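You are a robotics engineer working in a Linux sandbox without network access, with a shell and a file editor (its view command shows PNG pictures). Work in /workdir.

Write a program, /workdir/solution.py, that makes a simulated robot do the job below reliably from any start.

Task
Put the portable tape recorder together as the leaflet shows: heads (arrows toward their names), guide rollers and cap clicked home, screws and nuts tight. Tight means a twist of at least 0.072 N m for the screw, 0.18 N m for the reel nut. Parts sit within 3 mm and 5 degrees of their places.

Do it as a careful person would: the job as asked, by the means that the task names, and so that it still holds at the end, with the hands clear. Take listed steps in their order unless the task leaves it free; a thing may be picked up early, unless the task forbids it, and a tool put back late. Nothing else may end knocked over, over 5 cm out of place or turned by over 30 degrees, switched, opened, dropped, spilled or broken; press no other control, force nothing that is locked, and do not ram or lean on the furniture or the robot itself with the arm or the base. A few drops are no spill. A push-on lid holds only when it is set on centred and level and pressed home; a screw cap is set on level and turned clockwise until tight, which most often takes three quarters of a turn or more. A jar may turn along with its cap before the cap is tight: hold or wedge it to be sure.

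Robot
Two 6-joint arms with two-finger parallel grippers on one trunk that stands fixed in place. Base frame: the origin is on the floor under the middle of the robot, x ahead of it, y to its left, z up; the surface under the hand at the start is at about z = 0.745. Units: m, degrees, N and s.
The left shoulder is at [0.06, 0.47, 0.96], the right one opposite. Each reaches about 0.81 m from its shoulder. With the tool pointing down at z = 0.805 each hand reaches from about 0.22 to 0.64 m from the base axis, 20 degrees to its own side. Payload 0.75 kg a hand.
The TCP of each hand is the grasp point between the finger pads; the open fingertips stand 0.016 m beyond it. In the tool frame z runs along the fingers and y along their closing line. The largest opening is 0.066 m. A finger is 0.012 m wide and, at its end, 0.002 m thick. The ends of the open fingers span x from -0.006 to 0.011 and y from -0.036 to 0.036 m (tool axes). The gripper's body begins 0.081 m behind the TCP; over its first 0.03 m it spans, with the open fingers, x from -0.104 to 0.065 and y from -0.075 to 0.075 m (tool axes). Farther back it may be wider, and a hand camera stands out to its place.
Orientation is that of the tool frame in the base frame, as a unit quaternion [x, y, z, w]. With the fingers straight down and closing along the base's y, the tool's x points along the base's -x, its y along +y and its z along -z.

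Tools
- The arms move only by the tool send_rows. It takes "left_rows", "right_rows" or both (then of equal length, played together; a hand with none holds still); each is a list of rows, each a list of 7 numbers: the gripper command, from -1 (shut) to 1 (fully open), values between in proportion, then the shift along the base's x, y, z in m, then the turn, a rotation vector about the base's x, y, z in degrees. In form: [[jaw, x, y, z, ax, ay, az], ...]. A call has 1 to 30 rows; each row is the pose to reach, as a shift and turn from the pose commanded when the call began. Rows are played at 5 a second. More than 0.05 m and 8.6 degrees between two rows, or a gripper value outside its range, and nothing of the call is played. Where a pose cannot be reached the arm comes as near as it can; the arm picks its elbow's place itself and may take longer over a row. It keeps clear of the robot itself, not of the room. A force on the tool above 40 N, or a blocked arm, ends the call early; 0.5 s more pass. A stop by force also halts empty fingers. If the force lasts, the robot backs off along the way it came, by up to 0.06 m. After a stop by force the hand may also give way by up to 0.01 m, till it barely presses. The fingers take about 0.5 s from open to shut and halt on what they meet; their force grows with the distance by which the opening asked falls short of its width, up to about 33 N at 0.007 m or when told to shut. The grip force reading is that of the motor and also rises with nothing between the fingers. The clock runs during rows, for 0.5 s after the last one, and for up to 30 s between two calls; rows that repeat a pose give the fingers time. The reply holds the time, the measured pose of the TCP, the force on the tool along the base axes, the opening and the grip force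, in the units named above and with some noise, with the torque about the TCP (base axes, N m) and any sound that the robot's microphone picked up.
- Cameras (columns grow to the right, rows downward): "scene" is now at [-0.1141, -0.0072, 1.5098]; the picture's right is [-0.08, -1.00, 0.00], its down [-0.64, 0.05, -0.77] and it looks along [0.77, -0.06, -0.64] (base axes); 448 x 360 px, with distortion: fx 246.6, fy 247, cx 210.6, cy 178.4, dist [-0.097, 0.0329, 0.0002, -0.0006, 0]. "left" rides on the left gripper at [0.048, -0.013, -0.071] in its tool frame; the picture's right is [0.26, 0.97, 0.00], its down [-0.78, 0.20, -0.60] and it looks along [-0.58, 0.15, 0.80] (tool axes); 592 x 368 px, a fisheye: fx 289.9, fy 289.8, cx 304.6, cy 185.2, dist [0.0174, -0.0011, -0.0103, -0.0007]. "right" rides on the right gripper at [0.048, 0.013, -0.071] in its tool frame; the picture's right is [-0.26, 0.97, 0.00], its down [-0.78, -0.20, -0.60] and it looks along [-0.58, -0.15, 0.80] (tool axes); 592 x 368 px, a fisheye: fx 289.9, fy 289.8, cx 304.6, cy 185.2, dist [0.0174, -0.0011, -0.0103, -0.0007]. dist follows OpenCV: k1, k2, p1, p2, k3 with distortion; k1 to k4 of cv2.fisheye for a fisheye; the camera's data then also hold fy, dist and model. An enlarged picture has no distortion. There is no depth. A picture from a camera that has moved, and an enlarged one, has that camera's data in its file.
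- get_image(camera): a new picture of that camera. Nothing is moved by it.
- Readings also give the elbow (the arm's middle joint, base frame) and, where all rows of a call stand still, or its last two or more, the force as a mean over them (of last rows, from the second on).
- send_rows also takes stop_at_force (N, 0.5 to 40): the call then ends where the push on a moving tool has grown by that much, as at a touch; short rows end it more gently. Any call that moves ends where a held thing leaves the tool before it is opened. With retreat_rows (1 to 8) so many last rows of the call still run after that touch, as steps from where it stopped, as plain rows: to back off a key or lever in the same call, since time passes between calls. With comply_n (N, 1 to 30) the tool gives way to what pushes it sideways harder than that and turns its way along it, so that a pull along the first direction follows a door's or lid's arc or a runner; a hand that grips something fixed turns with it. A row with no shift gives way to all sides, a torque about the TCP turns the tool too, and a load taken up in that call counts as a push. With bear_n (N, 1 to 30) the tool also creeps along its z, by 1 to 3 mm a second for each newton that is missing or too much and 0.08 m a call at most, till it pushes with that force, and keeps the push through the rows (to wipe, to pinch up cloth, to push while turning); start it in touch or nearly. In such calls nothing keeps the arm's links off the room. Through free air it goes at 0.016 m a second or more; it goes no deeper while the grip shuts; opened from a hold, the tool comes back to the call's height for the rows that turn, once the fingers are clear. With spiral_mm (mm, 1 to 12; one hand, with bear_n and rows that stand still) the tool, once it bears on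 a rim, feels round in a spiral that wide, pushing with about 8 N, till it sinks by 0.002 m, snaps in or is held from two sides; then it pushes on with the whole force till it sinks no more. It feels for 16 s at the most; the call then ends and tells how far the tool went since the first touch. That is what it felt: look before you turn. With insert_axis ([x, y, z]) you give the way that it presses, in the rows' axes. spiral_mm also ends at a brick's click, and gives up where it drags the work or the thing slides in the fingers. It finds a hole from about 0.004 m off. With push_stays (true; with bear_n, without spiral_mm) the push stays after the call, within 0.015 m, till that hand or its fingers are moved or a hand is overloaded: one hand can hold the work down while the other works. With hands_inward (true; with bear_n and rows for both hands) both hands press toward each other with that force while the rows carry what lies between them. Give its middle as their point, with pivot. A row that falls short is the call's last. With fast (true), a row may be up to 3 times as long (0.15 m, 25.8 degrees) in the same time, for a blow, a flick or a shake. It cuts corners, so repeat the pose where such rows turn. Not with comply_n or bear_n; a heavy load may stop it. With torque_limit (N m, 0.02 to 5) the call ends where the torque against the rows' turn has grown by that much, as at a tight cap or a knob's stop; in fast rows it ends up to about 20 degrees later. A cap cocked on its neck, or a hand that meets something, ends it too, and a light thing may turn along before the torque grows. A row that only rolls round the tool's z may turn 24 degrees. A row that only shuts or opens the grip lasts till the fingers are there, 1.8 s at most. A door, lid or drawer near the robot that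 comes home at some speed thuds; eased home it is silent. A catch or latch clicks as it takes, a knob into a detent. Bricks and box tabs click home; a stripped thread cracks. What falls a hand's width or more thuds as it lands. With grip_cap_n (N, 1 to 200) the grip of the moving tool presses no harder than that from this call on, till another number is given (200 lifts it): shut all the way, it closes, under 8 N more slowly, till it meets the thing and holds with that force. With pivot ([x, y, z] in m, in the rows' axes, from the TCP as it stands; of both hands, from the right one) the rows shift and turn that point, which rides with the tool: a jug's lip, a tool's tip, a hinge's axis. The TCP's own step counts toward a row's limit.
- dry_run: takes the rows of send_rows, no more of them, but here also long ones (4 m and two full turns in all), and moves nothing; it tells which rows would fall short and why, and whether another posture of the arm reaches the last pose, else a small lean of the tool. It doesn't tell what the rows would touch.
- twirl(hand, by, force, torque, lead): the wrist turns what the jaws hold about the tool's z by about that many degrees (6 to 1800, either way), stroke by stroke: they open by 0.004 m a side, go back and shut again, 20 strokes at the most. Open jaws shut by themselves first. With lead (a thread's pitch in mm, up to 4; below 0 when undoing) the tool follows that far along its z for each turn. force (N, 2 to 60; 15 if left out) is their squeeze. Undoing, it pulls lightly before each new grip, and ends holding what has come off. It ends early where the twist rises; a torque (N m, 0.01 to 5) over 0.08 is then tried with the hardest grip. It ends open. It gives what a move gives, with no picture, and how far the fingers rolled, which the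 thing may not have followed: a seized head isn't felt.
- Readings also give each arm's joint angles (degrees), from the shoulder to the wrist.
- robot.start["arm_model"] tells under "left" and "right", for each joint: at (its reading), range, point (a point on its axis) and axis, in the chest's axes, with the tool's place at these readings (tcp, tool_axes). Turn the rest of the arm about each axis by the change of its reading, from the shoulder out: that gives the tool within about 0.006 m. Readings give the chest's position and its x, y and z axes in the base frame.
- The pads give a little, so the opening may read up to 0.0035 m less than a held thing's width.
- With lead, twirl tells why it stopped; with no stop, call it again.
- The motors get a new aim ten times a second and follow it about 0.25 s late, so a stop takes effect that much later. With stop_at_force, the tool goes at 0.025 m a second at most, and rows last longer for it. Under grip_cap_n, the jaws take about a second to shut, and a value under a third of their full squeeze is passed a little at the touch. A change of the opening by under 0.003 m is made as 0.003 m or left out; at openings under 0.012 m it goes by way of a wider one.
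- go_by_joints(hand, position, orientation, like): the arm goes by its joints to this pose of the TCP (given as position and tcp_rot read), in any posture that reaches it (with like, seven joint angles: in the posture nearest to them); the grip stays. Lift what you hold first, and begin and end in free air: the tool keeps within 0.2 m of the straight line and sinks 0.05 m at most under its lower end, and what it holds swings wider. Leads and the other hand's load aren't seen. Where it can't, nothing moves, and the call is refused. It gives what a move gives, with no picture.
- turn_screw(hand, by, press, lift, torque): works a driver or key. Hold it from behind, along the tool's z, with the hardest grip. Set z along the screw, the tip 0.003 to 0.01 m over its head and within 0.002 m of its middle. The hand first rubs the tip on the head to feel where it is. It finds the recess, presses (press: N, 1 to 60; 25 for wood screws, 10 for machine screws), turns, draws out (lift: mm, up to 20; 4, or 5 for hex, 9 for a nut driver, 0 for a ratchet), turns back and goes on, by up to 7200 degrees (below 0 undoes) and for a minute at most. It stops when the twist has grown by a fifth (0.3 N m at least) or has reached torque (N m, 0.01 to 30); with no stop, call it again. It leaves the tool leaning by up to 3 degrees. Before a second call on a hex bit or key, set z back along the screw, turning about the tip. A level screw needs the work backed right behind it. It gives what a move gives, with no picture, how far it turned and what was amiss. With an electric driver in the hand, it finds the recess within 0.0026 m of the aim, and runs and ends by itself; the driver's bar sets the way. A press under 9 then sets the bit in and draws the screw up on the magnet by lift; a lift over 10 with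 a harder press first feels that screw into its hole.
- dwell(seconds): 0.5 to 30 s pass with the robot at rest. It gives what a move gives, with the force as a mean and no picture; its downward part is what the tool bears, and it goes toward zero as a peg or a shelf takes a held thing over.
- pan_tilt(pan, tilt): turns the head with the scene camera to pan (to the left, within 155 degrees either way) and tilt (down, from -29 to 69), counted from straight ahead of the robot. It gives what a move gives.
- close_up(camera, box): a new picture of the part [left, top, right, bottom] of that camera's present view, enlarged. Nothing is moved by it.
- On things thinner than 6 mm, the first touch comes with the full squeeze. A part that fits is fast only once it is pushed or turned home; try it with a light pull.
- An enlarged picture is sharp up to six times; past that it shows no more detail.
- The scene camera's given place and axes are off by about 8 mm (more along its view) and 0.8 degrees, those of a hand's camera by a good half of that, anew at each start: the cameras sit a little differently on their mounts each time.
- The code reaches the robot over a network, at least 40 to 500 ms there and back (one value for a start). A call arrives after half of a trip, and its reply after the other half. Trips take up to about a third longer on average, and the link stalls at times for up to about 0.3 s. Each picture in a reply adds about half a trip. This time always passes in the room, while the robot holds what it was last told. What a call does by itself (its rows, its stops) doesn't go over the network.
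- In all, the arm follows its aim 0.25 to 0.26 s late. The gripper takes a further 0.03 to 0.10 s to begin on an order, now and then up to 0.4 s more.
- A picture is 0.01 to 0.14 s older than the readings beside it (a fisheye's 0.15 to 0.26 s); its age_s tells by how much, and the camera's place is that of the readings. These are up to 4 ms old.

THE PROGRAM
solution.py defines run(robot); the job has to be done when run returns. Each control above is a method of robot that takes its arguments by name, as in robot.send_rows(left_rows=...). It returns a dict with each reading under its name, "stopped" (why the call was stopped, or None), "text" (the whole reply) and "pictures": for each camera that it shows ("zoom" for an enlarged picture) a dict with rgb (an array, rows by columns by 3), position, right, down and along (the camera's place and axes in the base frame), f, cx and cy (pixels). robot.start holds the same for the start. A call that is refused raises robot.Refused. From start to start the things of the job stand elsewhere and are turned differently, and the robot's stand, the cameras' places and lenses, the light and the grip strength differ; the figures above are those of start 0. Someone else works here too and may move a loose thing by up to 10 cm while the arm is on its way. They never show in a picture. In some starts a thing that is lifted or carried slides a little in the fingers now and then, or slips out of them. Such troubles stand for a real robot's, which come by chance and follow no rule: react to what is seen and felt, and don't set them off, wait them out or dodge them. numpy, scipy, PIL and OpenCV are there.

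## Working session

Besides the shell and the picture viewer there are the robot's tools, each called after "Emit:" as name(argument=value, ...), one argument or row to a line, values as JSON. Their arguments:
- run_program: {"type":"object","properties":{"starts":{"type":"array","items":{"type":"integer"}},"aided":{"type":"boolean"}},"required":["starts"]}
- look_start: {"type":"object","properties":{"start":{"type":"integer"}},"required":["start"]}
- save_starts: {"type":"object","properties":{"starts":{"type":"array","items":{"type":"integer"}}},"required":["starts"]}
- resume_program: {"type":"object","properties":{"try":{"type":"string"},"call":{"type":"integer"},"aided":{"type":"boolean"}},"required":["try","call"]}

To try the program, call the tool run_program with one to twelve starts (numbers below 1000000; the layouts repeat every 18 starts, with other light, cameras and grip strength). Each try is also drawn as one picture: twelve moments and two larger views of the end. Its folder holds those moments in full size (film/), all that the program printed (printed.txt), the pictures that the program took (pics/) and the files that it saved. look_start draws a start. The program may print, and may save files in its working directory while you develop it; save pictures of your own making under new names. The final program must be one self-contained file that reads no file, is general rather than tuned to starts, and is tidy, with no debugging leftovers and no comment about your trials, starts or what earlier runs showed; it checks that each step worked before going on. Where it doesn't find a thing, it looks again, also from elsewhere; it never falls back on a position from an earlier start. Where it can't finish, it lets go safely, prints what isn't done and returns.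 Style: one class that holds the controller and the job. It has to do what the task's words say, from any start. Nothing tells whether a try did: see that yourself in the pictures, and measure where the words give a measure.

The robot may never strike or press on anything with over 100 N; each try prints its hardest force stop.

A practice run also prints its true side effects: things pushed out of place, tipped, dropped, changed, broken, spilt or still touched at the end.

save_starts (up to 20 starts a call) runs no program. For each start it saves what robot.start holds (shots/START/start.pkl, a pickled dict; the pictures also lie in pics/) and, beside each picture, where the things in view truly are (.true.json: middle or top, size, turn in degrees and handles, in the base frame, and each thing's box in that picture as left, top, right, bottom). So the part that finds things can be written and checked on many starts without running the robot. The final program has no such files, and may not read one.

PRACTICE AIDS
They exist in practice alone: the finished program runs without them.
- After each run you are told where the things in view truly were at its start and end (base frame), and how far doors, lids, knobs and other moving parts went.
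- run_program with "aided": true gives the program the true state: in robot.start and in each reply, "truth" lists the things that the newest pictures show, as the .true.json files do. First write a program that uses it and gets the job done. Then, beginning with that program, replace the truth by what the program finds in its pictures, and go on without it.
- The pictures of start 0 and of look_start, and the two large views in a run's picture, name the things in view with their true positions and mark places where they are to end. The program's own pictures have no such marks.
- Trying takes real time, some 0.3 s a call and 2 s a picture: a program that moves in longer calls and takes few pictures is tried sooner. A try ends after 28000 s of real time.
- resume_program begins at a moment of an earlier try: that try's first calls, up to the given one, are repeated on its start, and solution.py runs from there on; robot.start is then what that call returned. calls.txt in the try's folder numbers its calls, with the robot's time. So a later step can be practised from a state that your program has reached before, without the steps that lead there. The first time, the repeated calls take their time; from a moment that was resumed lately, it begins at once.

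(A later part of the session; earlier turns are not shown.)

```bash
cd /workdir; ls; ls dev dev/src; wc -l dev/src/*.py; cat dev/src/a_geom.py dev/src/b_shapes.py
```

```text
dev
pics
runs
shots
solution.py
start0
dev:
__pycache__
ba.py
base.py
build.py
dbg.py
exp1.py
exp2.py
exp3.py
exp4.py
exp5.py
exp6.py
exp_old.py
fake.py
fing.pkl
harness.py
m.png
m2.png
main.py
mont.py
recviews.pkl
recviews2.pkl
scenes.png
src
sub.py
t_arm.py
t_col.py
t_ctl.py
t_dim.py
t_fing.py
t_grip.py
t_lay.py
t_mos.py
t_parts.py
t_rec.py
t_rec2.py
t_surv.py
vis.py

dev/src:
a_geom.py
b_shapes.py
c_vision.py
d_plan.py
e_robot.py
f_job.py
  159 dev/src/a_geom.py
  250 dev/src/b_shapes.py
  367 dev/src/c_vision.py
  130 dev/src/d_plan.py
  402 dev/src/e_robot.py
  134 dev/src/f_job.py
 1442 total
"""Assembles the portable tape recorder with two arms, guided by models fitted to the cameras' pictures.

Poses are 4 x 4 matrices in metres. Shapes are written in millimetres, angles in degrees; joint angles are radians.
"""
from types import SimpleNamespace

import cv2
import numpy as np
from scipy.optimize import lsq_linear
from scipy.spatial import ConvexHull
from scipy.spatial.transform import Rotation

MM = 1e-3
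TABLE = 0.745
DECK = 69.5 * MM
HANDS = ("left", "right")


# ---------------------------------------------------------------- poses

def frame(axes=np.eye(3), origin=(0, 0, 0)):
    pose = np.eye(4)
    pose[:3, :3], pose[:3, 3] = axes, origin
    return pose


def shift(x=0, y=0, z=0):
    """A translation in millimetres."""
    return frame(origin=np.array([x, y, z], float) * MM)


def turn(axis, degrees):
    """Rotations about "x", "y" or "z", one for each angle given."""
    angle = np.radians(degrees)
    i, j = {"x": (1, 2), "y": (2, 0), "z": (0, 1)}[axis]
    pose = np.broadcast_to(np.eye(4), np.shape(angle) + (4, 4)).copy()
    pose[..., i, i] = pose[..., j, j] = np.cos(angle)
    pose[..., j, i], pose[..., i, j] = np.sin(angle), -np.sin(angle)
    return pose


def inv(pose):
    return np.linalg.inv(pose)


def carry(pose, points):
    return np.asarray(points) @ pose[:3, :3].T + pose[:3, 3]


def unit(vectors):
    vectors = np.asarray(vectors, float)
    return vectors / np.maximum(np.linalg.norm(vectors, axis=-1, keepdims=True), 1e-12)


def rotvec(axes):
    return Rotation.from_matrix(axes).as_rotvec()


def nudged(pose, step):
    """The pose after a shift and a turn (six numbers) in its own frame."""
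    return pose @ frame(Rotation.from_rotvec(step[3:]).as_matrix(), step[:3])


def apart(pose, other):
    """The step that nudges one pose into the other."""
    between = inv(pose) @ other
    return np.r_[between[:3, 3], rotvec(between[:3, :3])]


def spread(millimetres, degrees):
    """The covariance of a step."""
    return np.diag(np.r_[np.ones(3) * millimetres * MM, np.radians(np.ones(3) * degrees)] ** 2)


def seen_from(pose, covariance):
    """A covariance of steps in one frame, restated in the frame in which that one has the given pose."""
    lever = np.zeros((6, 6))
    lever[:3, :3] = lever[3:, 3:] = pose[:3, :3]
    lever[:3, 3:] = np.cross(pose[:3, 3], pose[:3, :3].T).T
    return lever @ covariance @ lever.T


def yaw_of(pose):
    return np.degrees(np.arctan2(pose[..., 1, 0], pose[..., 0, 0]))


def tilt_of(pose):
    return np.degrees(np.arccos(np.clip(pose[..., 2, 2], -1, 1)))


def wrapped(degrees, period=360):
    return (degrees + period / 2) % period - period / 2


def righted(pose):
    """The pose with its z turned straight up the shortest way."""
    axis = unit(np.cross(pose[:3, 2], (0, 0, 1))) * np.radians(tilt_of(pose))
    return frame(Rotation.from_rotvec(axis).as_matrix() @ pose[:3, :3], pose[:3, 3])


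def swung(pose, centre, degrees):
    """The pose turned about the vertical through a point."""
    return frame(origin=centre) @ turn("z", degrees) @ frame(origin=-np.asarray(centre)) @ pose


def leaning(azimuth, tilt):
    """A tool that points down and leans toward the azimuth; with a positive tilt its camera is underneath."""
    return turn("z", azimuth) @ turn("y", 180 - np.asarray(tilt))


# ---------------------------------------------------------------- arms

SHOULDER = {"left": np.array([0.06, 0.47, 0.96]), "right": np.array([0.06, -0.47, 0.96])}
UPPER_ARM, FOREARM, WRIST = np.hypot(0.3, 0.06), 0.3, 0.1998
ELBOW_SET = np.arctan2(0.06, 0.3)


def tool_at(hand, joints):
    """Forward kinematics: waist, shoulder, elbow, forearm roll, wrist pitch, wrist roll."""
    waist, shoulder, elbow, roll, pitch, spin = np.degrees(joints).T
    base = turn("z", waist)
    upper = base @ turn("y", shoulder + np.degrees(ELBOW_SET))
    fore = base @ turn("y", shoulder + elbow)
    tool = fore @ turn("z", roll) @ turn("y", pitch) @ turn("z", spin)
    links = UPPER_ARM * upper[..., :3, 2] + FOREARM * fore[..., :3, 2] + WRIST * tool[..., :3, 2]
    tool[..., :3, 3] = SHOULDER[hand] + links
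    return tool


def wrist_of(hand, tool):
    return tool[..., :3, 3] - WRIST * tool[..., :3, 2] - SHOULDER[hand]


def joints_for(hand, tool):
    """Inverse kinematics with the elbow up; a pose too far away gets the stretched arm."""
    wrist = wrist_of(hand, tool)
    far = np.linalg.norm(wrist, axis=-1).clip(0.05, UPPER_ARM + FOREARM - 1e-5)
    waist = np.arctan2(wrist[..., 1], wrist[..., 0])
    slope = np.arctan2(np.hypot(wrist[..., 0], wrist[..., 1]), wrist[..., 2])
    upper = slope - np.arccos((UPPER_ARM ** 2 + far ** 2 - FOREARM ** 2) / (2 * UPPER_ARM * far))
    fore = slope + np.arccos((FOREARM ** 2 + far ** 2 - UPPER_ARM ** 2) / (2 * FOREARM * far))
    rest = turn("y", -np.degrees(fore)) @ turn("z", -np.degrees(waist)) @ tool
    return np.stack([waist, upper - ELBOW_SET, fore - upper + ELBOW_SET, np.arctan2(rest[..., 1, 2], rest[..., 0, 2]),
                     np.arccos(rest[..., 2, 2].clip(-1, 1)), np.arctan2(rest[..., 2, 1], -rest[..., 2, 0])], -1)


def ramp(value, easy, limit):
    """A cost that grows from 0 at the easy value to 1 at the limit and is infinite past it."""
    share = np.maximum((value - easy) / (limit - easy), 0)
    return np.where(share > 1, np.inf, share ** 2)


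def strain(hand, tool):
    """How awkward tool poses are for an arm; infinite where it cannot take them."""
    wrist = wrist_of(hand, tool)
    _, _, _, roll, pitch, spin = np.moveaxis(np.degrees(joints_for(hand, tool)), -1, 0)
    return (2 * ramp(np.linalg.norm(wrist, axis=-1), 0.55, 0.598) + ramp(np.hypot(wrist[..., 0], wrist[..., 1]), 0.28, 0.19)
            + ramp(wrist[..., 0], 0.1, 0.0) + ramp(abs(roll), 40, 150) + ramp(pitch, 40, 15) + ramp(pitch, 90, 106)
            + ramp(abs(spin), 60, 166) / 2)


# ---------------------------------------------------------------- shapes
# A shape is a list of pieces. A piece has edges to look for (rows of two ends, the normals of the two faces that meet
# there, and whether the edge is sharp), or it is a convex lump that hides things, or a painted patch.

def piece(points, edges=np.zeros((0, 13)), planes=None, paint=None, facing=None):
    return [SimpleNamespace(points=points, edges=edges, planes=planes, paint=paint, facing=facing)]


def disc(radius, x=0, y=0, corners=24):
    angle = np.arange(corners) * 2 * np.pi / corners
    return np.c_[x + radius * np.cos(angle), y + radius * np.sin(angle)]


def oblong(x0, x1, y0, y1):
    return np.array([[x0, y0], [x1, y0], [x1, y1], [x0, y1]], float)


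def level(outline, z):
    return np.c_[outline, np.full(len(outline), float(z))] * MM


def lump(points, paint=None):
    return piece(points, planes=np.unique(ConvexHull(points).equations.round(6), axis=0), paint=paint)


def core(radius, z0, z1, paint=None, x=0, y=0):
    """The inside of a turned body: it hides and is painted, but has no edges of its own."""
    ring = disc(radius - 0.1, x, y, 32 if radius > 20 else 16)
    return lump(np.vstack([level(ring, z0), level(ring, z1)]), paint)


def mark(outline, z, paint=None):
    """A closed line on a face that looks up."""
    ring = level(outline, z)
    up = np.tile((0., 0., 1.), (len(ring), 1))
    return piece(ring, np.c_[ring, np.roll(ring, -1, 0), up, up, up[:, 2]], paint=paint, facing=up[0])


def loft(low, high, paint=None, rims=(True, True), creases=True):
    """The convex body between two level rings of corners that run anticlockwise."""
    next_low, next_high, one = np.roll(low, -1, 0), np.roll(high, -1, 0), np.ones((len(low), 1))
    side = unit(np.cross(next_low - low, high - low))
    before = np.roll(side, 1, 0)
    edges = [np.c_[low, high, side, before, creases & ((side * before).sum(1) < 0.8)]]
    if rims[0]:
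        edges.append(np.c_[low, next_low, side, one * (0, 0, -1), one * creases])
    if rims[1]:
        edges.append(np.c_[high, next_high, side, one * (0, 0, 1), one * creases])
    body = lump(np.vstack([low, high]), paint)
    body[0].edges = np.vstack(edges)
    return body


def prism(outline, z0, z1, paint=None, **options):
    return loft(level(outline, z0), level(outline, z1), paint, **options)


def lathe(profile, x=0, y=0):
    """The edges of a turned surface. Its profile (radius, z) has the material on its left; its ends are not edges."""
    profile = np.array(profile, float)
    corners = int(np.clip(12 * np.sqrt(profile[:, 0].max()), 20, 96))
    angle, one = (np.arange(corners) + 0.5) * 2 * np.pi / corners, np.ones((corners, 1))
    steps = unit(np.diff(profile, axis=0))
    faces = [np.c_[dz * np.cos(angle), dz * np.sin(angle), -dr * one] for dr, dz in steps]
    rings = [level(disc(radius, x, y, corners), z) for radius, z in profile]
    edges = [np.c_[rings[i], np.roll(rings[i], -1, 0), faces[i - 1], faces[i], one] for i in range(1, len(steps))]
    edges += [np.c_[rings[i], rings[i + 1], faces[i], np.roll(faces[i], 1, 0), 0 * one]
              for i in range(len(steps)) if steps[i, 1] > 0.1]
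    return piece(np.vstack(rings), np.vstack(edges))


def placed(shape, pose):
    axes, moved = pose[:3, :3], []
    for old in shape:
        edges, planes = old.edges, old.planes
        edges = np.c_[carry(pose, edges[:, :3]), carry(pose, edges[:, 3:6]),
                      edges[:, 6:9] @ axes.T, edges[:, 9:12] @ axes.T, edges[:, 12]]
        if planes is not None:
            normals = planes[:, :3] @ axes.T
            planes = np.c_[normals, planes[:, 3] - normals @ pose[:3, 3]]
        moved += piece(carry(pose, old.points), edges, planes, old.paint, None if old.facing is None else axes @ old.facing)
    return moved


def lumps(shape):
    return [each for each in shape if each.planes is not None]


def corners_of(shape):
    return np.vstack([each.points for each in lumps(shape)])


def barrel(radius, z0, z1):
    return [(0, z0), (radius - 0.8, z0), (radius, z0 + 0.8), (radius, z1 - 0.8), (radius - 0.8, z1)]


def bore(radius, top):
    return [(radius + 0.8, top), (radius, top - 0.8), (radius, top - 5)]


def pin(radius, z0, z1, x, y):
    return (lathe([(radius, z0), (radius, z1 - 1), (radius - 1, z1), (0, z1)], x, y)
            + core(radius, z0, z1 - 0.9, None, x, y))


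def head_shape(paint):
    half = np.array([(1.5, -8.8), (4, -8.5), (6.4, -7.6), (8.3, -6), (9, -3.3), (9, 8.8)])
    body = prism(np.r_[half, half[::-1] * (-1, 1)], 0, 18, paint) + prism(oblong(-2, 2, -9, -8), 5.2, 13.2)
    peg = lathe([(0, -7.8), (2, -7.8), (3.87, -6.1), (3.87, 0)]) + core(3.87, -6.2, 0, "white") + core(2, -7.7, -6, "white")
    return body + peg + mark([(0, -7.3), (5, 1.8), (-5, 1.8)], 18.6, "red")


def cover_shape():
    holes = mark(disc(3.15, -64), 34) + mark(disc(3.15, 64), 34)
    walls = prism(oblong(-75, -72, -16.5, 16.5), 0, 34, "dark") + prism(oblong(72, 75, -16.5, 16.5), 0, 34, "dark")
    for wall in walls:
        wall.edges = wall.edges[np.minimum(wall.edges[:, 2], wall.edges[:, 5]) < 30 * MM]
    top = prism(oblong(-75, 75, -16.5, 16.5), 31, 34, "dark", rims=(False, True))
    back = prism(oblong(-75, 75, 14, 16.5), 0, 31, "dark", rims=(True, False))
    return top + walls + back + holes


def reel_shape():
    shape = lathe([(9, 11)] + bore(4.3, 11)) + core(63.5, 9.8, 10.1, "steel") + core(22, 0.1, 10)
    for z in (1.3, 11):
        shape += lathe([(55, z - 1.3), (63.5, z - 1.3), (63.5, z), (55, z)])
    outer, inner = np.radians(np.linspace(15.75, 104.25, 12)), np.radians(np.linspace(91.5, 28.5, 8))
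    window = mark(np.r_[np.c_[np.cos(outer), np.sin(outer)] * 55, np.c_[np.cos(inner), np.sin(inner)] * 21.2], 11, "gap")
    return shape + [each for angle in (0, 120, 240) for each in placed(window, turn("z", angle))]


def guide_shape():
    profile = barrel(12.5, 0, 18)
    profile[3:3] = [(12.5, 2.1), (10.4, 2.8), (10.4, 15.2), (12.5, 15.9)]
    return (lathe(profile + bore(3.2, 18))
            + core(12.5, 0.9, 2, "white") + core(10.4, 1, 17, "white") + core(12.5, 16, 17.1, "white"))


def recorder_shape():
    """In the recorder's frame: the middle of the deck, x to the right and y to the back."""
    shape = mark(oblong(-148, 148, -103, 103), 0, "deck")
    shape += lump(np.vstack([level(oblong(-150, 150, -105, 105), z) for z in (-69.5, -2.5)]
                            + [level(oblong(-148, 148, -103, 103), 0)]), "dark")
    shape += lump(np.vstack([level(oblong(-50, 115, -117, -105), z) for z in (-46, -22)]))
    shape += prism(oblong(-89, 53, -73, -47), 0, 8, "dark")
    for side in (-1, 1):
        shape += lathe([(3.9, 0), (3.9, 23.5), (0, 23.5)], 72 * side, 42) + core(3.9, 0, 23.4, None, 72 * side, 42)
        shape += pin(2.6, 23.5, 36.5, 72 * side, 42) + pin(2.92, 0, 17.3, 126 * side, -50)
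        shape += mark(disc(2.87, 140.4 * side, 95), 0) + mark(disc(2.87, 140.4 * side, -95), 0)
    shape += pin(2.92, 0, 22, 85, -57) + pin(2.92, 0, 24, 85, -81)
    for x in (-52, -18, 16):
        shape += mark(disc(4.07, x, -60), 8)
    for x in (-82, 46):
        shape += lathe([(6.5, 8), (6.5, 30.7), (0, 30.7)], x, -60) + core(6.5, 8, 30.6, None, x, -60)
        shape += mark(disc(2.45, x, -60), 30.7)
    for x0, x1 in ((-69, -35), (-35, -1.4), (-1.4, 33)):
        shape += mark(oblong(x0, x1, -91.6, -82.1), 0)
    return shape


def finger_rings(gap, side, z, margin=0.0):
    """A finger's cross-section (mm) at a height z of the tool frame; its tip is at z = 16."""
    back = 16 - z
    inner, outer = gap / 2 + 0.094 * back - margin, gap / 2 + 1.57 + 0.443 * back + margin
    return oblong(-2.08 - 0.358 * back - margin, 7.9 + 0.19 * back + margin, *sorted((side * inner, side * outer)))


def fingers_shape(gap, length=38, margin=0.0):
    return [each for side in (-1, 1) for each in loft(
        level(finger_rings(gap, side, 16 - length, margin), 16 - length),
        level(finger_rings(gap, side, 16, margin), 16 + margin), rims=(False, True), creases=False)]


def hand_points(gap):
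    """Points all over the hand in the tool frame: those near the fingertips, and the rest."""
    def rim(ring, z, count):
        return np.vstack([level(np.linspace(a, b, count, endpoint=False), z) for a, b in zip(ring, np.roll(ring, -1, 0))])

    tips = [rim(finger_rings(gap, side, z), z, 2 + (z < 10)) for side in (-1, 1) for z in (16, 12, 8, 3, -3, -10)]
    rest = [rim(finger_rings(gap, side, z), z, 3) for side in (-1, 1) for z in (-20, -32, -44, -56)]
    rest += [rim(oblong(-20, 20, -75, 75), z, 8) for z in (-81, -100)]
    rest += [rim(oblong(46, 65, -22, 22), z, 3) for z in (-73, -92)]
    rest += [rim(oblong(x - 10, x, -22, 22), z, 3) for x, z in ((-95, -96), (-75, -104), (-55, -113), (-104, -117))]
    rest += [rim(oblong(-32, 32, -32, 32), z, 2) for z in (-130, -170, -210)]
    return np.vstack(tips), np.vstack(rest)


# ---------------------------------------------------------------- parts
# A part's frame lies on its axis, with z up as it is fitted. The fingers take it across `width` at the height `grip`
# and may reach `room` past that. It leads with its end at `lead`, and is the same after a turn by `period`.

def kind(shape, width=0, grip=0, room=6, period=10, lead=0, rests=(0,), sides=(0,), offset=0, scale=None):
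    corners = corners_of(shape)
    middle = np.array([0, 0, (corners[:, 2].min() + corners[:, 2].max()) / 2])
    rests = [turn("y", tilt) @ turn("z", side) @ frame(origin=-middle)
             for tilt in rests for side in ((0, 180) if tilt == 90 and period == 360 else (0,))]
    rests = [frame(origin=(0, 0, -carry(rest, corners)[:, 2].min())) @ rest for rest in rests]
    radius = np.linalg.norm(corners - middle, axis=1).max()
    holds = np.array([turn("z", side) @ shift(0, offset, grip) @ turn("z", flip) for side in sides for flip in (0, 180)])
    return SimpleNamespace(shape=shape, width=width, grip=grip, room=room, period=period, lead=lead, rests=rests,
                           holds=holds, middle=middle, radius=radius, scale=scale or radius / MM)


HEAD = dict(width=18, grip=10, room=7, period=360, lead=-8, rests=(90, 180), sides=(0, 90))
KINDS = {
    "erase head": kind(head_shape("dark"), **HEAD),
    "record head": kind(head_shape("silver"), **HEAD),
    "playback head": kind(head_shape("gold"), **HEAD),
    "head cover": kind(cover_shape(), 33, 32, 6, 360, scale=35),
    "screw": kind(lathe([(0, 0), (1.65, 0), (2.5, 0.85), (2.5, 15), (4.5, 15), (4.5, 19.5), (4, 20), (0, 20)])
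                  + core(2.5, 0.3, 15, "steel") + core(4.5, 15, 19.6, "steel"), 9, 17.5, 3.8, rests=(81, 180), scale=7),
    "capstan sleeve": kind(lathe(barrel(7, 0, 20) + bore(3.3, 20)) + core(7, 0.5, 19.1, "gold")
                           + mark(disc(3.3), 19.2, "dark"), 14, 14, 6, rests=(0, 90)),
    "pinch roller": kind(lathe(barrel(14, 2, 14) + [(8.3, 14), (7.5, 13.2)]) + lathe(barrel(7.5, 13, 16)[2:] + bore(3.3, 16))
                         + core(14, 2.5, 13.3, "dark") + core(7.5, 0, 15.1) + mark(disc(7.5), 15.2, "gold")
                         + mark(disc(3.3), 15.2, "dark"), 28, 9, 6, rests=(0, 90)),
    "roller cap": kind(lathe(barrel(9, 0, 12) + [(0, 12)]) + core(9, 0.5, 11.3, "blue"), 18, 8, 6, rests=(0, 90, 180)),
    "guide roller": kind(guide_shape(), 25, 14, 7, rests=(0, 90)),
    "reel table": kind(lathe(barrel(27, 0, 14) + bore(4.3, 14)) + core(27, 0.5, 13.1, "dark"), 54, 9, 7),
    "empty reel": kind(reel_shape(), 8.5, 9, 7, 120, sides=(-30,), offset=59.25),
    "reel nut": kind(lathe([(0, 5), (13.1, 5), (13.1, 15), (3.27, 15), (3.27, 10)]) + core(13.1, 5, 14.8, "red")
                     + core(7, 0, 5, "red"), 26.5, 10.5, 7, rests=(0, 90, 180)),
}
CLUTTER = {
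    "block": kind(prism(oblong(-100, 100, -18, 18), 0, 10, "gold"), period=180, scale=35),
    "screwdriver": kind(placed(core(15, 75, 90, "red") + core(16, 15, 75, "dark") + core(14, -10, 15, "red")
                               + core(3, -115, -10, "steel"), turn("y", 90)), period=360, scale=30),
}
RECORDER = kind(recorder_shape(), period=360, scale=120)


def seat(name, x, y, z, mouth, rest=0, task="set"):
    """A part's place in the recorder's frame, the height at which it meets its pin or hole, and how far above its
    place it stops until it is pressed or screwed home."""
    return SimpleNamespace(name=name, pose=shift(x, y, z), mouth=mouth, rest=rest, task=task)


LEAFLET = [
    seat("erase head", -52, -60, 8, 8, 5, "click"), seat("record head", -18, -60, 8, 8, 5, "click"),
    seat("playback head", 16, -60, 8, 8, 5, "click"), seat("head cover", -18, -60, 0, 31),
    seat("screw", -82, -60, 19, 34, 10.5, "screw"), seat("screw", 46, -60, 19, 34, 10.5, "screw"),
    seat("capstan sleeve", 85, -57, 0, 22), seat("pinch roller", 85, -81, 0, 24),
    seat("roller cap", 85, -81, 16, 24, 4, "click"),
    seat("guide roller", -126, -50, 0, 17.3, 5, "click"), seat("guide roller", 126, -50, 0, 17.3, 5, "click"),
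    seat("reel table", -72, 42, 0, 36.5), seat("reel table", 72, 42, 0, 36.5),
    seat("empty reel", -72, 42, 14, 36.5), seat("empty reel", 72, 42, 14, 36.5),
    seat("reel nut", -72, 42, 25, 36.5, 5.5, "screw"), seat("reel nut", 72, 42, 25, 36.5, 5.5, "screw"),
]
```

```bash
cd /workdir; cat dev/src/c_vision.py
```

```text
# ---------------------------------------------------------------- fitting shapes to edges
# A view is a pinhole picture with the camera's pose, and with screens: shapes in the world that hide things from it.

def make_view(picture, pose, screens=()):
    return SimpleNamespace(rgb=picture["rgb"], f=picture["f"], centre=np.array([picture["cx"], picture["cy"]]),
                           size=np.array(picture["rgb"].shape[1::-1]), pose=pose, screens=list(screens), maps={})


def camera_pose(picture):
    u, _, v = np.linalg.svd(np.array([picture["right"], picture["down"], picture["along"]], float).T)
    return frame(u @ v, picture["position"])


def project(view, points):
    """Pixels of points in the camera's frame."""
    return points[..., :2] / np.maximum(points[..., 2:], 1e-3) * view.f + view.centre


def pixels(view, points):
    """Pixels of points in the world."""
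    return project(view, carry(inv(view.pose), points))


def ground(view, pixel, height):
    """Where the rays through pixels meet a level plane."""
    flat = (np.asarray(pixel, float) - view.centre) / view.f
    ray = np.concatenate([flat, np.ones_like(flat[..., :1])], -1) @ view.pose[:3, :3].T
    return view.pose[:3, 3] + ray * (height - view.pose[2, 3]) / np.minimum(ray[..., 2:], -1e-3)


def hidden(points, eye, shape):
    gone, rays = np.zeros(len(points), bool), points - eye
    length = np.linalg.norm(rays, axis=1)
    for body in lumps(shape):
        middle = body.points.mean(0)
        miss = (middle - eye) @ (middle - eye) - (rays @ (middle - eye) / length) ** 2
        near = np.flatnonzero(~gone & (miss < ((body.points - middle) ** 2).sum(1).max()))
        if len(near):
            rate = rays[near] @ body.planes[:, :3].T
            share = -(body.planes[:, 3] + 1.5e-4 + body.planes[:, :3] @ eye) / np.where(abs(rate) < 1e-12, 1e-12, rate)
            gone[near] = np.where(rate < 0, share, 0).max(1) < np.where(rate >= 0, share, 1).min(1).clip(max=1)
    return gone


def outline(view, shape, pose, step=5, most=500):
    """Evenly spaced points on a shape's visible edges and their directions, in the shape's frame."""
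    edges, local = np.vstack([each.edges for each in shape]), inv(view.pose) @ pose
    eye = inv(local)[:3, 3]
    first, second = (((eye - edges[:, :3]) * edges[:, i:i + 3]).sum(1) > 0 for i in (6, 9))
    edges = edges[np.where(edges[:, 12] > 0, first | second, first != second)]
    run = edges[:, 3:6] - edges[:, :3]
    cuts = np.ceil(np.linalg.norm(run, axis=1) / (4 * MM)).astype(int).clip(1)
    edge = np.repeat(np.arange(len(edges)), cuts)
    run = (run / cuts[:, None])[edge]
    start = edges[edge, :3] + run * (np.arange(len(edge)) - np.repeat(np.cumsum(cuts) - cuts, cuts))[:, None]
    ends = carry(local, start), carry(local, start + run)
    a, b = (project(view, end) for end in ends)
    shown = (np.minimum(ends[0][:, 2], ends[1][:, 2]) > 0.015) & (abs(a + b - view.size) < view.size + 40).all(1)
    length = np.linalg.norm(b - a, axis=1) * shown
    total = np.cumsum(length)
    if length.sum() < step:
        return np.zeros((0, 3)), np.zeros((0, 3))
    step = max(step, total[-1] / most)
    marks = np.arange(step / 2, total[-1], step)
    at = np.searchsorted(total, marks)
    points = start[at] + run[at] * (1 - (total[at] - marks) / length[at])[:, None]
    seen = (abs(2 * project(view, carry(local, points)) - view.size) < view.size - 8).all(1)
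    seen[seen] = ~hidden(points[seen], eye, shape)
    seen[seen] = ~hidden(carry(pose, points[seen]), view.pose[:3, 3], view.screens)
    return points[seen], unit(run[at][seen])


def tones(view):
    if "tones" not in view.maps:
        view.maps["tones"] = cv2.GaussianBlur(np.sqrt(view.rgb.astype(np.float32) + 6) * 12, (0, 0), 0.8)
    return view.maps["tones"]


def across(view, local, points, directions):
    """The pixels of edge points and the edges' normals in the picture."""
    spots = project(view, carry(local, points))
    along = unit(project(view, carry(local, points + 1e-4 * directions)) - spots)
    return spots, np.c_[-along[:, 1], along[:, 0]]


def slopes(view, local, points, normals):
    """How far (px) each point moves along its normal for a step of the shape."""
    seen = carry(local, points)
    gain = np.c_[normals, -(normals * seen[:, :2]).sum(1) / seen[:, 2]] * (view.f / seen[:, 2:]) @ local[:3, :3]
    return np.c_[gain, np.cross(points, gain)]


def probe(view, spots, normals, reach):
    """The strongest edges along each normal: their offsets (px) and strengths (0 to 1)."""
    steps, along, profiles = np.arange(-reach - 2, reach + 3, dtype=np.float32), normals[:, ::-1] * (1, -1), []
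    for aside in (-2, 0, 2):
        grid = ((spots + aside * along)[:, None] + steps[:, None] * normals[:, None]).astype(np.float32)
        profiles.append(cv2.remap(tones(view), grid, None, cv2.INTER_LINEAR, borderMode=cv2.BORDER_REPLICATE))
    mean = sum(profiles) / 3
    rise = np.sqrt(((mean[:, 2:] - mean[:, :-2]) ** 2).mean(2)) / 2
    skew = np.sqrt(((profiles[2] - profiles[0])[:, 2:-2] ** 2).mean(2)) / 4
    before, here, after = rise[:, :-2], rise[:, 1:-1], rise[:, 2:]
    offsets = steps[2:-2] + (0.5 * (before - after) / np.minimum(before - 2 * here + after, -1e-6)).clip(-1, 1)
    strength = np.maximum(here - 1.5 * skew - 0.4, 0) * ((here > before) & (here >= after))
    best = np.argsort(-strength, 1)[:, :6]
    return np.take_along_axis(offsets, best, 1), np.take_along_axis(strength / (strength + 2), best, 1)


def refine(view, shape, pose, prior, trust, reaches):
    """Pulls a shape's edges onto the picture's. Its score is the share of them that the picture bears out."""
    for reach in reaches:
        points, directions = outline(view, shape, pose, 4)
        if len(points) < 8:
            return SimpleNamespace(pose=pose, score=0.0, information=np.zeros((6, 6)), points=0)
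        local = inv(view.pose) @ pose
        spots, normals = across(view, local, points, directions)
        offsets, strength = probe(view, spots, normals, reach)
        gain, step, home = slopes(view, local, points, normals), np.zeros(6), apart(pose, prior)
        rows = np.arange(len(points))
        for blur in np.geomspace(reach * 0.6, max(reach * 0.15, 0.8), 7):
            miss = offsets - (gain @ step)[:, None]
            likely = strength * np.exp(-0.5 * (miss / blur) ** 2)
            best = likely.argmax(1)
            weight = likely[rows, best] / (likely[rows, best] + 0.15) / max(blur, 1.5) ** 2 / 2
            information = gain.T @ (gain * weight[:, None])
            step = step + np.linalg.solve(information + trust, gain.T @ (weight * miss[rows, best]) + trust @ (home - step))
        pose = nudged(pose, step)
    support = np.minimum(strength / 0.4, 1) * np.exp(-0.5 * ((offsets - (gain @ step)[:, None]) / 1.3) ** 2)
    return SimpleNamespace(pose=pose, score=support.max(1).mean(), information=information, points=len(points))


def edge_distances(view):
    """For eight directions, each half-size pixel's distance (px) from the nearest edge of that direction."""
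    if "distances" not in view.maps:
        small = cv2.resize(tones(view), None, fx=0.5, fy=0.5, interpolation=cv2.INTER_AREA)
        gx, gy = cv2.Sobel(small, cv2.CV_32F, 1, 0), cv2.Sobel(small, cv2.CV_32F, 0, 1)
        channel = (gx * gx + gy * gy).argmax(2)[..., None]
        gx, gy = (np.take_along_axis(g, channel, 2)[..., 0] for g in (gx, gy))
        edges = cv2.Canny((gx * 4).astype(np.int16), (gy * 4).astype(np.int16), 45, 90, L2gradient=True) > 0
        sector = np.arctan2(gy, gx) * 8 / np.pi
        view.maps["distances"] = 2 * np.stack([
            cv2.distanceTransform(np.uint8(~edges | (abs(wrapped(sector - k, 8)) > 0.9)), cv2.DIST_L2, 3).clip(max=999)
            for k in range(8)])
    return view.maps["distances"]


def seek(view, shape, pose, covariance, keep):
    """A few likely poses around a guess, by a random search that matches the directions of edges."""
    points, directions = outline(view, shape, pose, 4, 160)
    if len(points) < 8:
        return []
    local, distances, chance = inv(view.pose) @ pose, edge_distances(view), np.random.default_rng(0)
    spots, normals = across(view, local, points, directions)
    sector = np.round(np.arctan2(normals[:, 1], normals[:, 0]) * 8 / np.pi).astype(int) % 8
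    root = np.linalg.cholesky(covariance + 1e-14 * np.eye(6))
    gain = np.vstack([slopes(view, local, points, np.tile(axis, (len(points), 1))) @ root for axis in np.eye(2)])
    sway, modes = np.linalg.eigh(gain.T @ gain / len(points))
    root, sway = root @ modes, np.sqrt(np.maximum(sway, 1e-9))

    def misfit(draws, cap):
        steps = draws @ root.T
        axes = local[:3, :3] @ Rotation.from_rotvec(steps[:, 3:]).as_matrix()
        moved = points.astype(np.float32) @ axes.transpose(0, 2, 1).astype(np.float32)
        cell = ((project(view, moved + carry(local, steps[:, None, :3])) + 0.5) / 2).astype(np.int32)
        inside = cell.clip(0, (distances.shape[2] - 1, distances.shape[1] - 1))
        miss = np.minimum(distances[sector, inside[..., 1], inside[..., 0]] / cap, 1)
        return np.where((cell == inside).all(2), miss, 0.8).mean(1) + 0.004 * (draws ** 2).sum(1)

    cap = np.clip(sway.max() / 2, 3, max(0.3 * np.sqrt(spots.var(0).sum()), 4))
    draws = chance.standard_normal((1000 * keep, 6)) * np.where(sway > 0.7 * cap, 1.3, 0.4)
    for count in (24, 10, keep):
        best = []
        for draw in draws[np.argsort(misfit(draws, cap))[:400]]:
            if len(best) < count and all(np.linalg.norm((draw - other) * sway) > 0.7 * cap for other in best):
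                best.append(draw)
        jog = chance.standard_normal((60 * len(best), 6)) * np.minimum(0.3 * cap / sway, 0.7)
        jog[::60] = 0
        draws, cap = np.repeat(best, 60, 0) + jog, max(0.6 * cap, 3)
    return [nudged(pose, root @ draw) for draw in best]


def fit(view, shape, guess, covariance, keep=4):
    """The pose of a shape near a guess whose uncertainty is given in the shape's own frame."""
    trust = np.linalg.inv(covariance + 1e-12 * np.eye(6))
    starts = [guess] + (seek(view, shape, guess, covariance, keep) if keep else [])
    trials = [refine(view, shape, start, guess, trust, (9, 4)) for start in starts]
    steps = [apart(guess, trial.pose) for trial in trials]
    best = np.argmax([trial.score - 0.004 * step @ trust @ step for trial, step in zip(trials, steps)])
    return refine(view, shape, trials[best].pose, guess, trust, (4, 3))


# ---------------------------------------------------------------- finding things by their colours

def sigmoid(x):
    return 0.5 + 0.5 * np.tanh(x / 2)


def tints(view):
    """Each pixel's lightness, redness and blueness, on a log scale."""
    logs = np.log(cv2.GaussianBlur(view.rgb.astype(np.float32), (0, 0), 1) + 6)
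    return np.dstack([logs.mean(2), logs[..., 0] - logs[..., 1], logs[..., 2] - logs[..., 1]])


def mat_tint(view):
    """The tint of the green mat, which all other colours are measured against."""
    tint = tints(view)[::4, ::4].reshape(-1, 3)
    green = tint[(tint[:, 1] < -0.02) & (tint[:, 2] < 0.08) & (tint[:, 1] + tint[:, 2] < -0.15) & (tint[:, 0] > 3.7)]
    return np.median(green if len(green) else tint, 0)


def add_paints(view, mat):
    """Gives the view a map (0 to 1) of how well each pixel agrees with each paint."""
    tint = tints(view) - mat.astype(np.float32)
    bare = np.float32((np.hypot(tint[..., 1], tint[..., 2]) < 0.07) & (abs(tint[..., 0]) < 0.6))[..., None]
    small = cv2.resize(np.dstack([tint * bare, bare]), None, fx=1 / 8, fy=1 / 8, interpolation=cv2.INTER_AREA)
    around = cv2.resize(cv2.GaussianBlur(small, (0, 0), 6), tuple(view.size))
    light, red, blue = np.moveaxis(tint - around[..., :3] / (around[..., 3:] + 0.03), 2, 0)
    green = np.exp(-(np.hypot(red, blue) / 0.08) ** 2)
    grey = np.exp(-(np.hypot(red - 0.15, blue - 0.17) / 0.22) ** 4) * (1 - green)
    dim, bright = sigmoid((-0.3 - light) / 0.12), sigmoid((light - 0.3) / 0.1)
    yellow = sigmoid((red - blue - 0.3) / 0.06) * sigmoid((-blue - 0.4 * red + 0.05) / 0.06)
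    paints = {
        "mat": green, "gap": np.maximum(green, 0.5), "white": grey * bright, "deck": grey * (1 - dim),
        "dark": np.maximum(grey * (0.45 + 0.55 * dim) * (1 - 0.7 * bright), 0.6 * dim * green),
        "steel": np.maximum(grey, 0.3 * green), "silver": np.maximum(grey * (1 - 0.7 * dim), 0.4 * green),
        "gold": np.maximum(yellow, 0.4 * grey * bright), "red": sigmoid((red - 0.45) / 0.07) * (1 - yellow),
        "blue": sigmoid((blue - red - 0.45) / 0.08)}
    covered = np.zeros(green.shape, np.uint8)
    for body in lumps(view.screens):
        cv2.fillConvexPoly(covered, cv2.convexHull(np.int32(pixels(view, body.points).clip(-9999, 9999))), 1)
    view.paints = {name: np.where(covered, 0.45, paint).astype(np.float32) for name, paint in paints.items()}
    view.light = light


def stencils(view, shape, pose, corner, zoom, size):
    """The masks of a shape's paints in a patch of the picture, and of the bare mat around it."""
    local, names, labels = inv(view.pose) @ pose, ["mat"], np.zeros((size, size), np.uint8)
    eye = inv(local)[:3, 3]
    bodies = sorted(lumps(shape), key=lambda body: -np.linalg.norm(body.points.mean(0) - eye))
    patches = [each for each in shape if each.facing is not None and each.facing @ (eye - each.points[0]) > 0]
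    on_top = [body for body in bodies if patches and body.points[:, 2].min() >= patches[0].points[0, 2] - 1e-6]
    for each in bodies + patches + on_top:
        if each.paint:
            names += [each.paint] * (each.paint not in names)
            spots = np.int32((project(view, carry(local, each.points)) - corner) * zoom * 16)
            cv2.fillPoly(labels, [cv2.convexHull(spots) if each.facing is None else spots], names.index(each.paint), shift=4)
    masks = {name: labels == i for i, name in enumerate(names)}
    masks["mat"] &= cv2.dilate(labels, cv2.getStructuringElement(cv2.MORPH_ELLIPSE, (7, 7))) > 0
    weights = {name: mask.sum() ** 0.7 for name, mask in masks.items() if mask.any()}
    total = sum(weights.values())
    return {name: np.float32(masks[name] * (weight / total / masks[name].sum())) for name, weight in weights.items()}


def match(view, thing, poses, reach):
    """Slides each of some poses with one middle over the level within reach (m): the best colour score and pose of each."""
    middle = carry(poses[0], thing.middle)
    depth = carry(inv(view.pose), middle)[2]
    zoom = min(18 * depth / (view.f * thing.radius) * max(1, thing.radius / 0.04) ** 0.5, 1)
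    half = int(1.35 * thing.radius * view.f / depth * zoom) + 5
    slide = int(np.ceil(reach * view.f / depth * zoom))
    corner, side = pixels(view, middle) - half / zoom, 2 * (half + slide) + 1
    warp = np.c_[zoom * np.eye(2), slide - zoom * corner]
    patches, found = {}, []
    for pose in poses:
        score = 0
        for name, stencil in stencils(view, thing.shape, pose, corner, zoom, 2 * half + 1).items():
            if name not in patches:
                patches[name] = cv2.warpAffine(view.paints[name], warp, (side, side), borderValue=0.3)
            score = score + cv2.matchTemplate(patches[name], stencil, cv2.TM_CCORR)
        _, best, _, at = cv2.minMaxLoc(np.float32(np.atleast_2d(score)))
        there = ground(view, pixels(view, middle) + (np.array(at) - slide) / zoom, middle[2])
        found.append((best, frame(origin=there - middle) @ pose))
    return found


def find(view, thing, place, reach, doubt, keep=0):
    """The best account of a thing resting within reach of a place, whichever way it lies; doubt is in mm and degrees."""
    found = []
    for rest in thing.rests:
        round_view = thing.period < 90 and abs(rest[2, 2]) > 0.9
        yaws = [0] if round_view else np.arange(0, 360 if thing.period < 90 else thing.period, 15 if thing.radius < 0.07 else 6)
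        odd = 0.06 * (rest is not thing.rests[0] and abs(rest[2, 2] - thing.rests[0][2, 2]) > 0.1)
        found += [(score - odd, odd, pose) for score, pose in match(view, thing, frame(origin=place) @ turn("z", yaws) @ rest, reach)]
    found.sort(key=lambda each: -each[0])
    results = []
    for score, odd, pose in found[:5]:
        if score > found[0][0] - 0.08:
            middle = frame(origin=carry(pose, thing.middle))
            result = fit(view, thing.shape, pose, seen_from(inv(pose) @ middle, spread(*doubt)), keep)
            result.colour = match(view, thing, [result.pose], 0)[0][0] - odd
            results.append(result)
    return max(results, key=lambda result: result.colour + 0.6 * result.score)


def candidates(view, thing, height, allowed, count):
    """Places on a level where a blob of a thing's size and main paint stands out."""
    paint = view.paints[max(lumps(thing.shape), key=lambda body: bool(body.paint) * np.ptp(body.points, axis=0).sum()).paint
                        if thing is not RECORDER else "deck"]
    size = thing.scale * MM * view.f / np.linalg.norm(ground(view, view.size / 2, height) - view.pose[:3, 3])
    zoom = min(6 / size, 1)
    small = cv2.resize(paint * allowed, None, fx=zoom, fy=zoom, interpolation=cv2.INTER_AREA)
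    whole = cv2.resize(paint, None, fx=zoom, fy=zoom, interpolation=cv2.INTER_AREA)
    contrast = cv2.GaussianBlur(small, (0, 0), 0.5 * size * zoom) - cv2.GaussianBlur(whole, (0, 0), 1.3 * size * zoom)
    places = []
    for _ in range(count):
        _, peak, _, at = cv2.minMaxLoc(contrast)
        if peak > 0.03:
            cv2.circle(contrast, at, int(1.5 * size * zoom), 0, -1)
            places.append(np.r_[ground(view, (np.array(at) + 0.5) / zoom, height + thing.rests[0][2, 3] + 5 * MM)[:2], height])
    return places


def silhouette(view, shape, pose, margin=2):
    mask = np.zeros(view.size[::-1], np.uint8)
    for body in lumps(shape):
        cv2.fillConvexPoly(mask, cv2.convexHull(np.int32(pixels(view, carry(pose, body.points)))), 1)
    return cv2.dilate(mask, np.ones((2 * margin + 1,) * 2, np.uint8)) > 0


def stitch(tiles, f=1200):
    """One picture from enlargements that a resting camera took."""
    corners = np.array([(np.array([(0, 0), tile["rgb"].shape[1::-1]]) - (tile["cx"], tile["cy"])) * f / tile["f"] for tile in tiles])
    low, size = corners[:, 0].min(0), np.ptp(corners, axis=(0, 1)).astype(int)
    total = np.zeros((size[1], size[0], 4), np.float32)
    for tile, corner in zip(tiles, corners[:, 0]):
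        weight = np.minimum.outer(*(np.minimum(np.arange(n), np.arange(n)[::-1]) for n in tile["rgb"].shape[:2]))
        weight = weight.clip(0.01, 20)[..., None]
        layer = np.dstack([tile["rgb"] * weight, weight]).astype(np.float32)
        total += cv2.warpAffine(layer, np.c_[np.eye(2) * f / tile["f"], corner - low], tuple(size))
    return dict(tiles[0], rgb=np.uint8(total[..., :3] / total[..., 3:].clip(1e-6)), f=f, cx=-low[0], cy=-low[1])


def table_mask(view):
    """The pixels of the table top, with what lies on it."""
    bare = cv2.morphologyEx(np.uint8((view.paints["mat"] > 0.5) & (view.light > -0.6)), cv2.MORPH_OPEN, np.ones((9, 9), np.uint8))
    _, labels, stats, _ = cv2.connectedComponentsWithStats(bare)
    areas = stats[1:, cv2.CC_STAT_AREA]
    large = np.isin(labels, 1 + np.flatnonzero(areas > 0.1 * areas.max()))
    return cv2.fillConvexPoly(np.zeros_like(bare), cv2.convexHull(cv2.findNonZero(np.uint8(large))), 1) > 0


def find_recorder(view):
    places = candidates(view, RECORDER, TABLE, table_mask(view), 3)
    found = [find(view, RECORDER, place, 0.12, (8, 2), 4) for place in places]
    return max(found, key=lambda result: result.colour + result.score, default=None)


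def find_things(view, wanted, height, allowed):
    """The likeliest poses for a list of kinds' names, large things first, with no two in the same place."""
    things, allowed, taken = {**KINDS, **CLUTTER}, allowed.copy(), []
    for large in (True, False):
        options = []
        for name in sorted(set(wanted)):
            thing = things[name]
            if (thing.radius > 0.025) == large:
                for place in candidates(view, thing, height, allowed, wanted.count(name) + (3 if large else 6)):
                    result = find(view, thing, place, 0.8 * thing.radius, (2, (0.7, 0.7, 6)))
                    options.append((result.colour + 0.4 * result.score, name, result))
        for merit, name, result in sorted(options, key=lambda option: -option[0]):
            mask = silhouette(view, things[name].shape, result.pose)
            missing = wanted.count(name) > sum(other == name for other, _ in taken)
            if missing and merit > 0.68 and mask.any() and allowed[mask].mean() > 0.6:
                taken.append((name, result))
                allowed &= ~mask
    return taken, allowed
```

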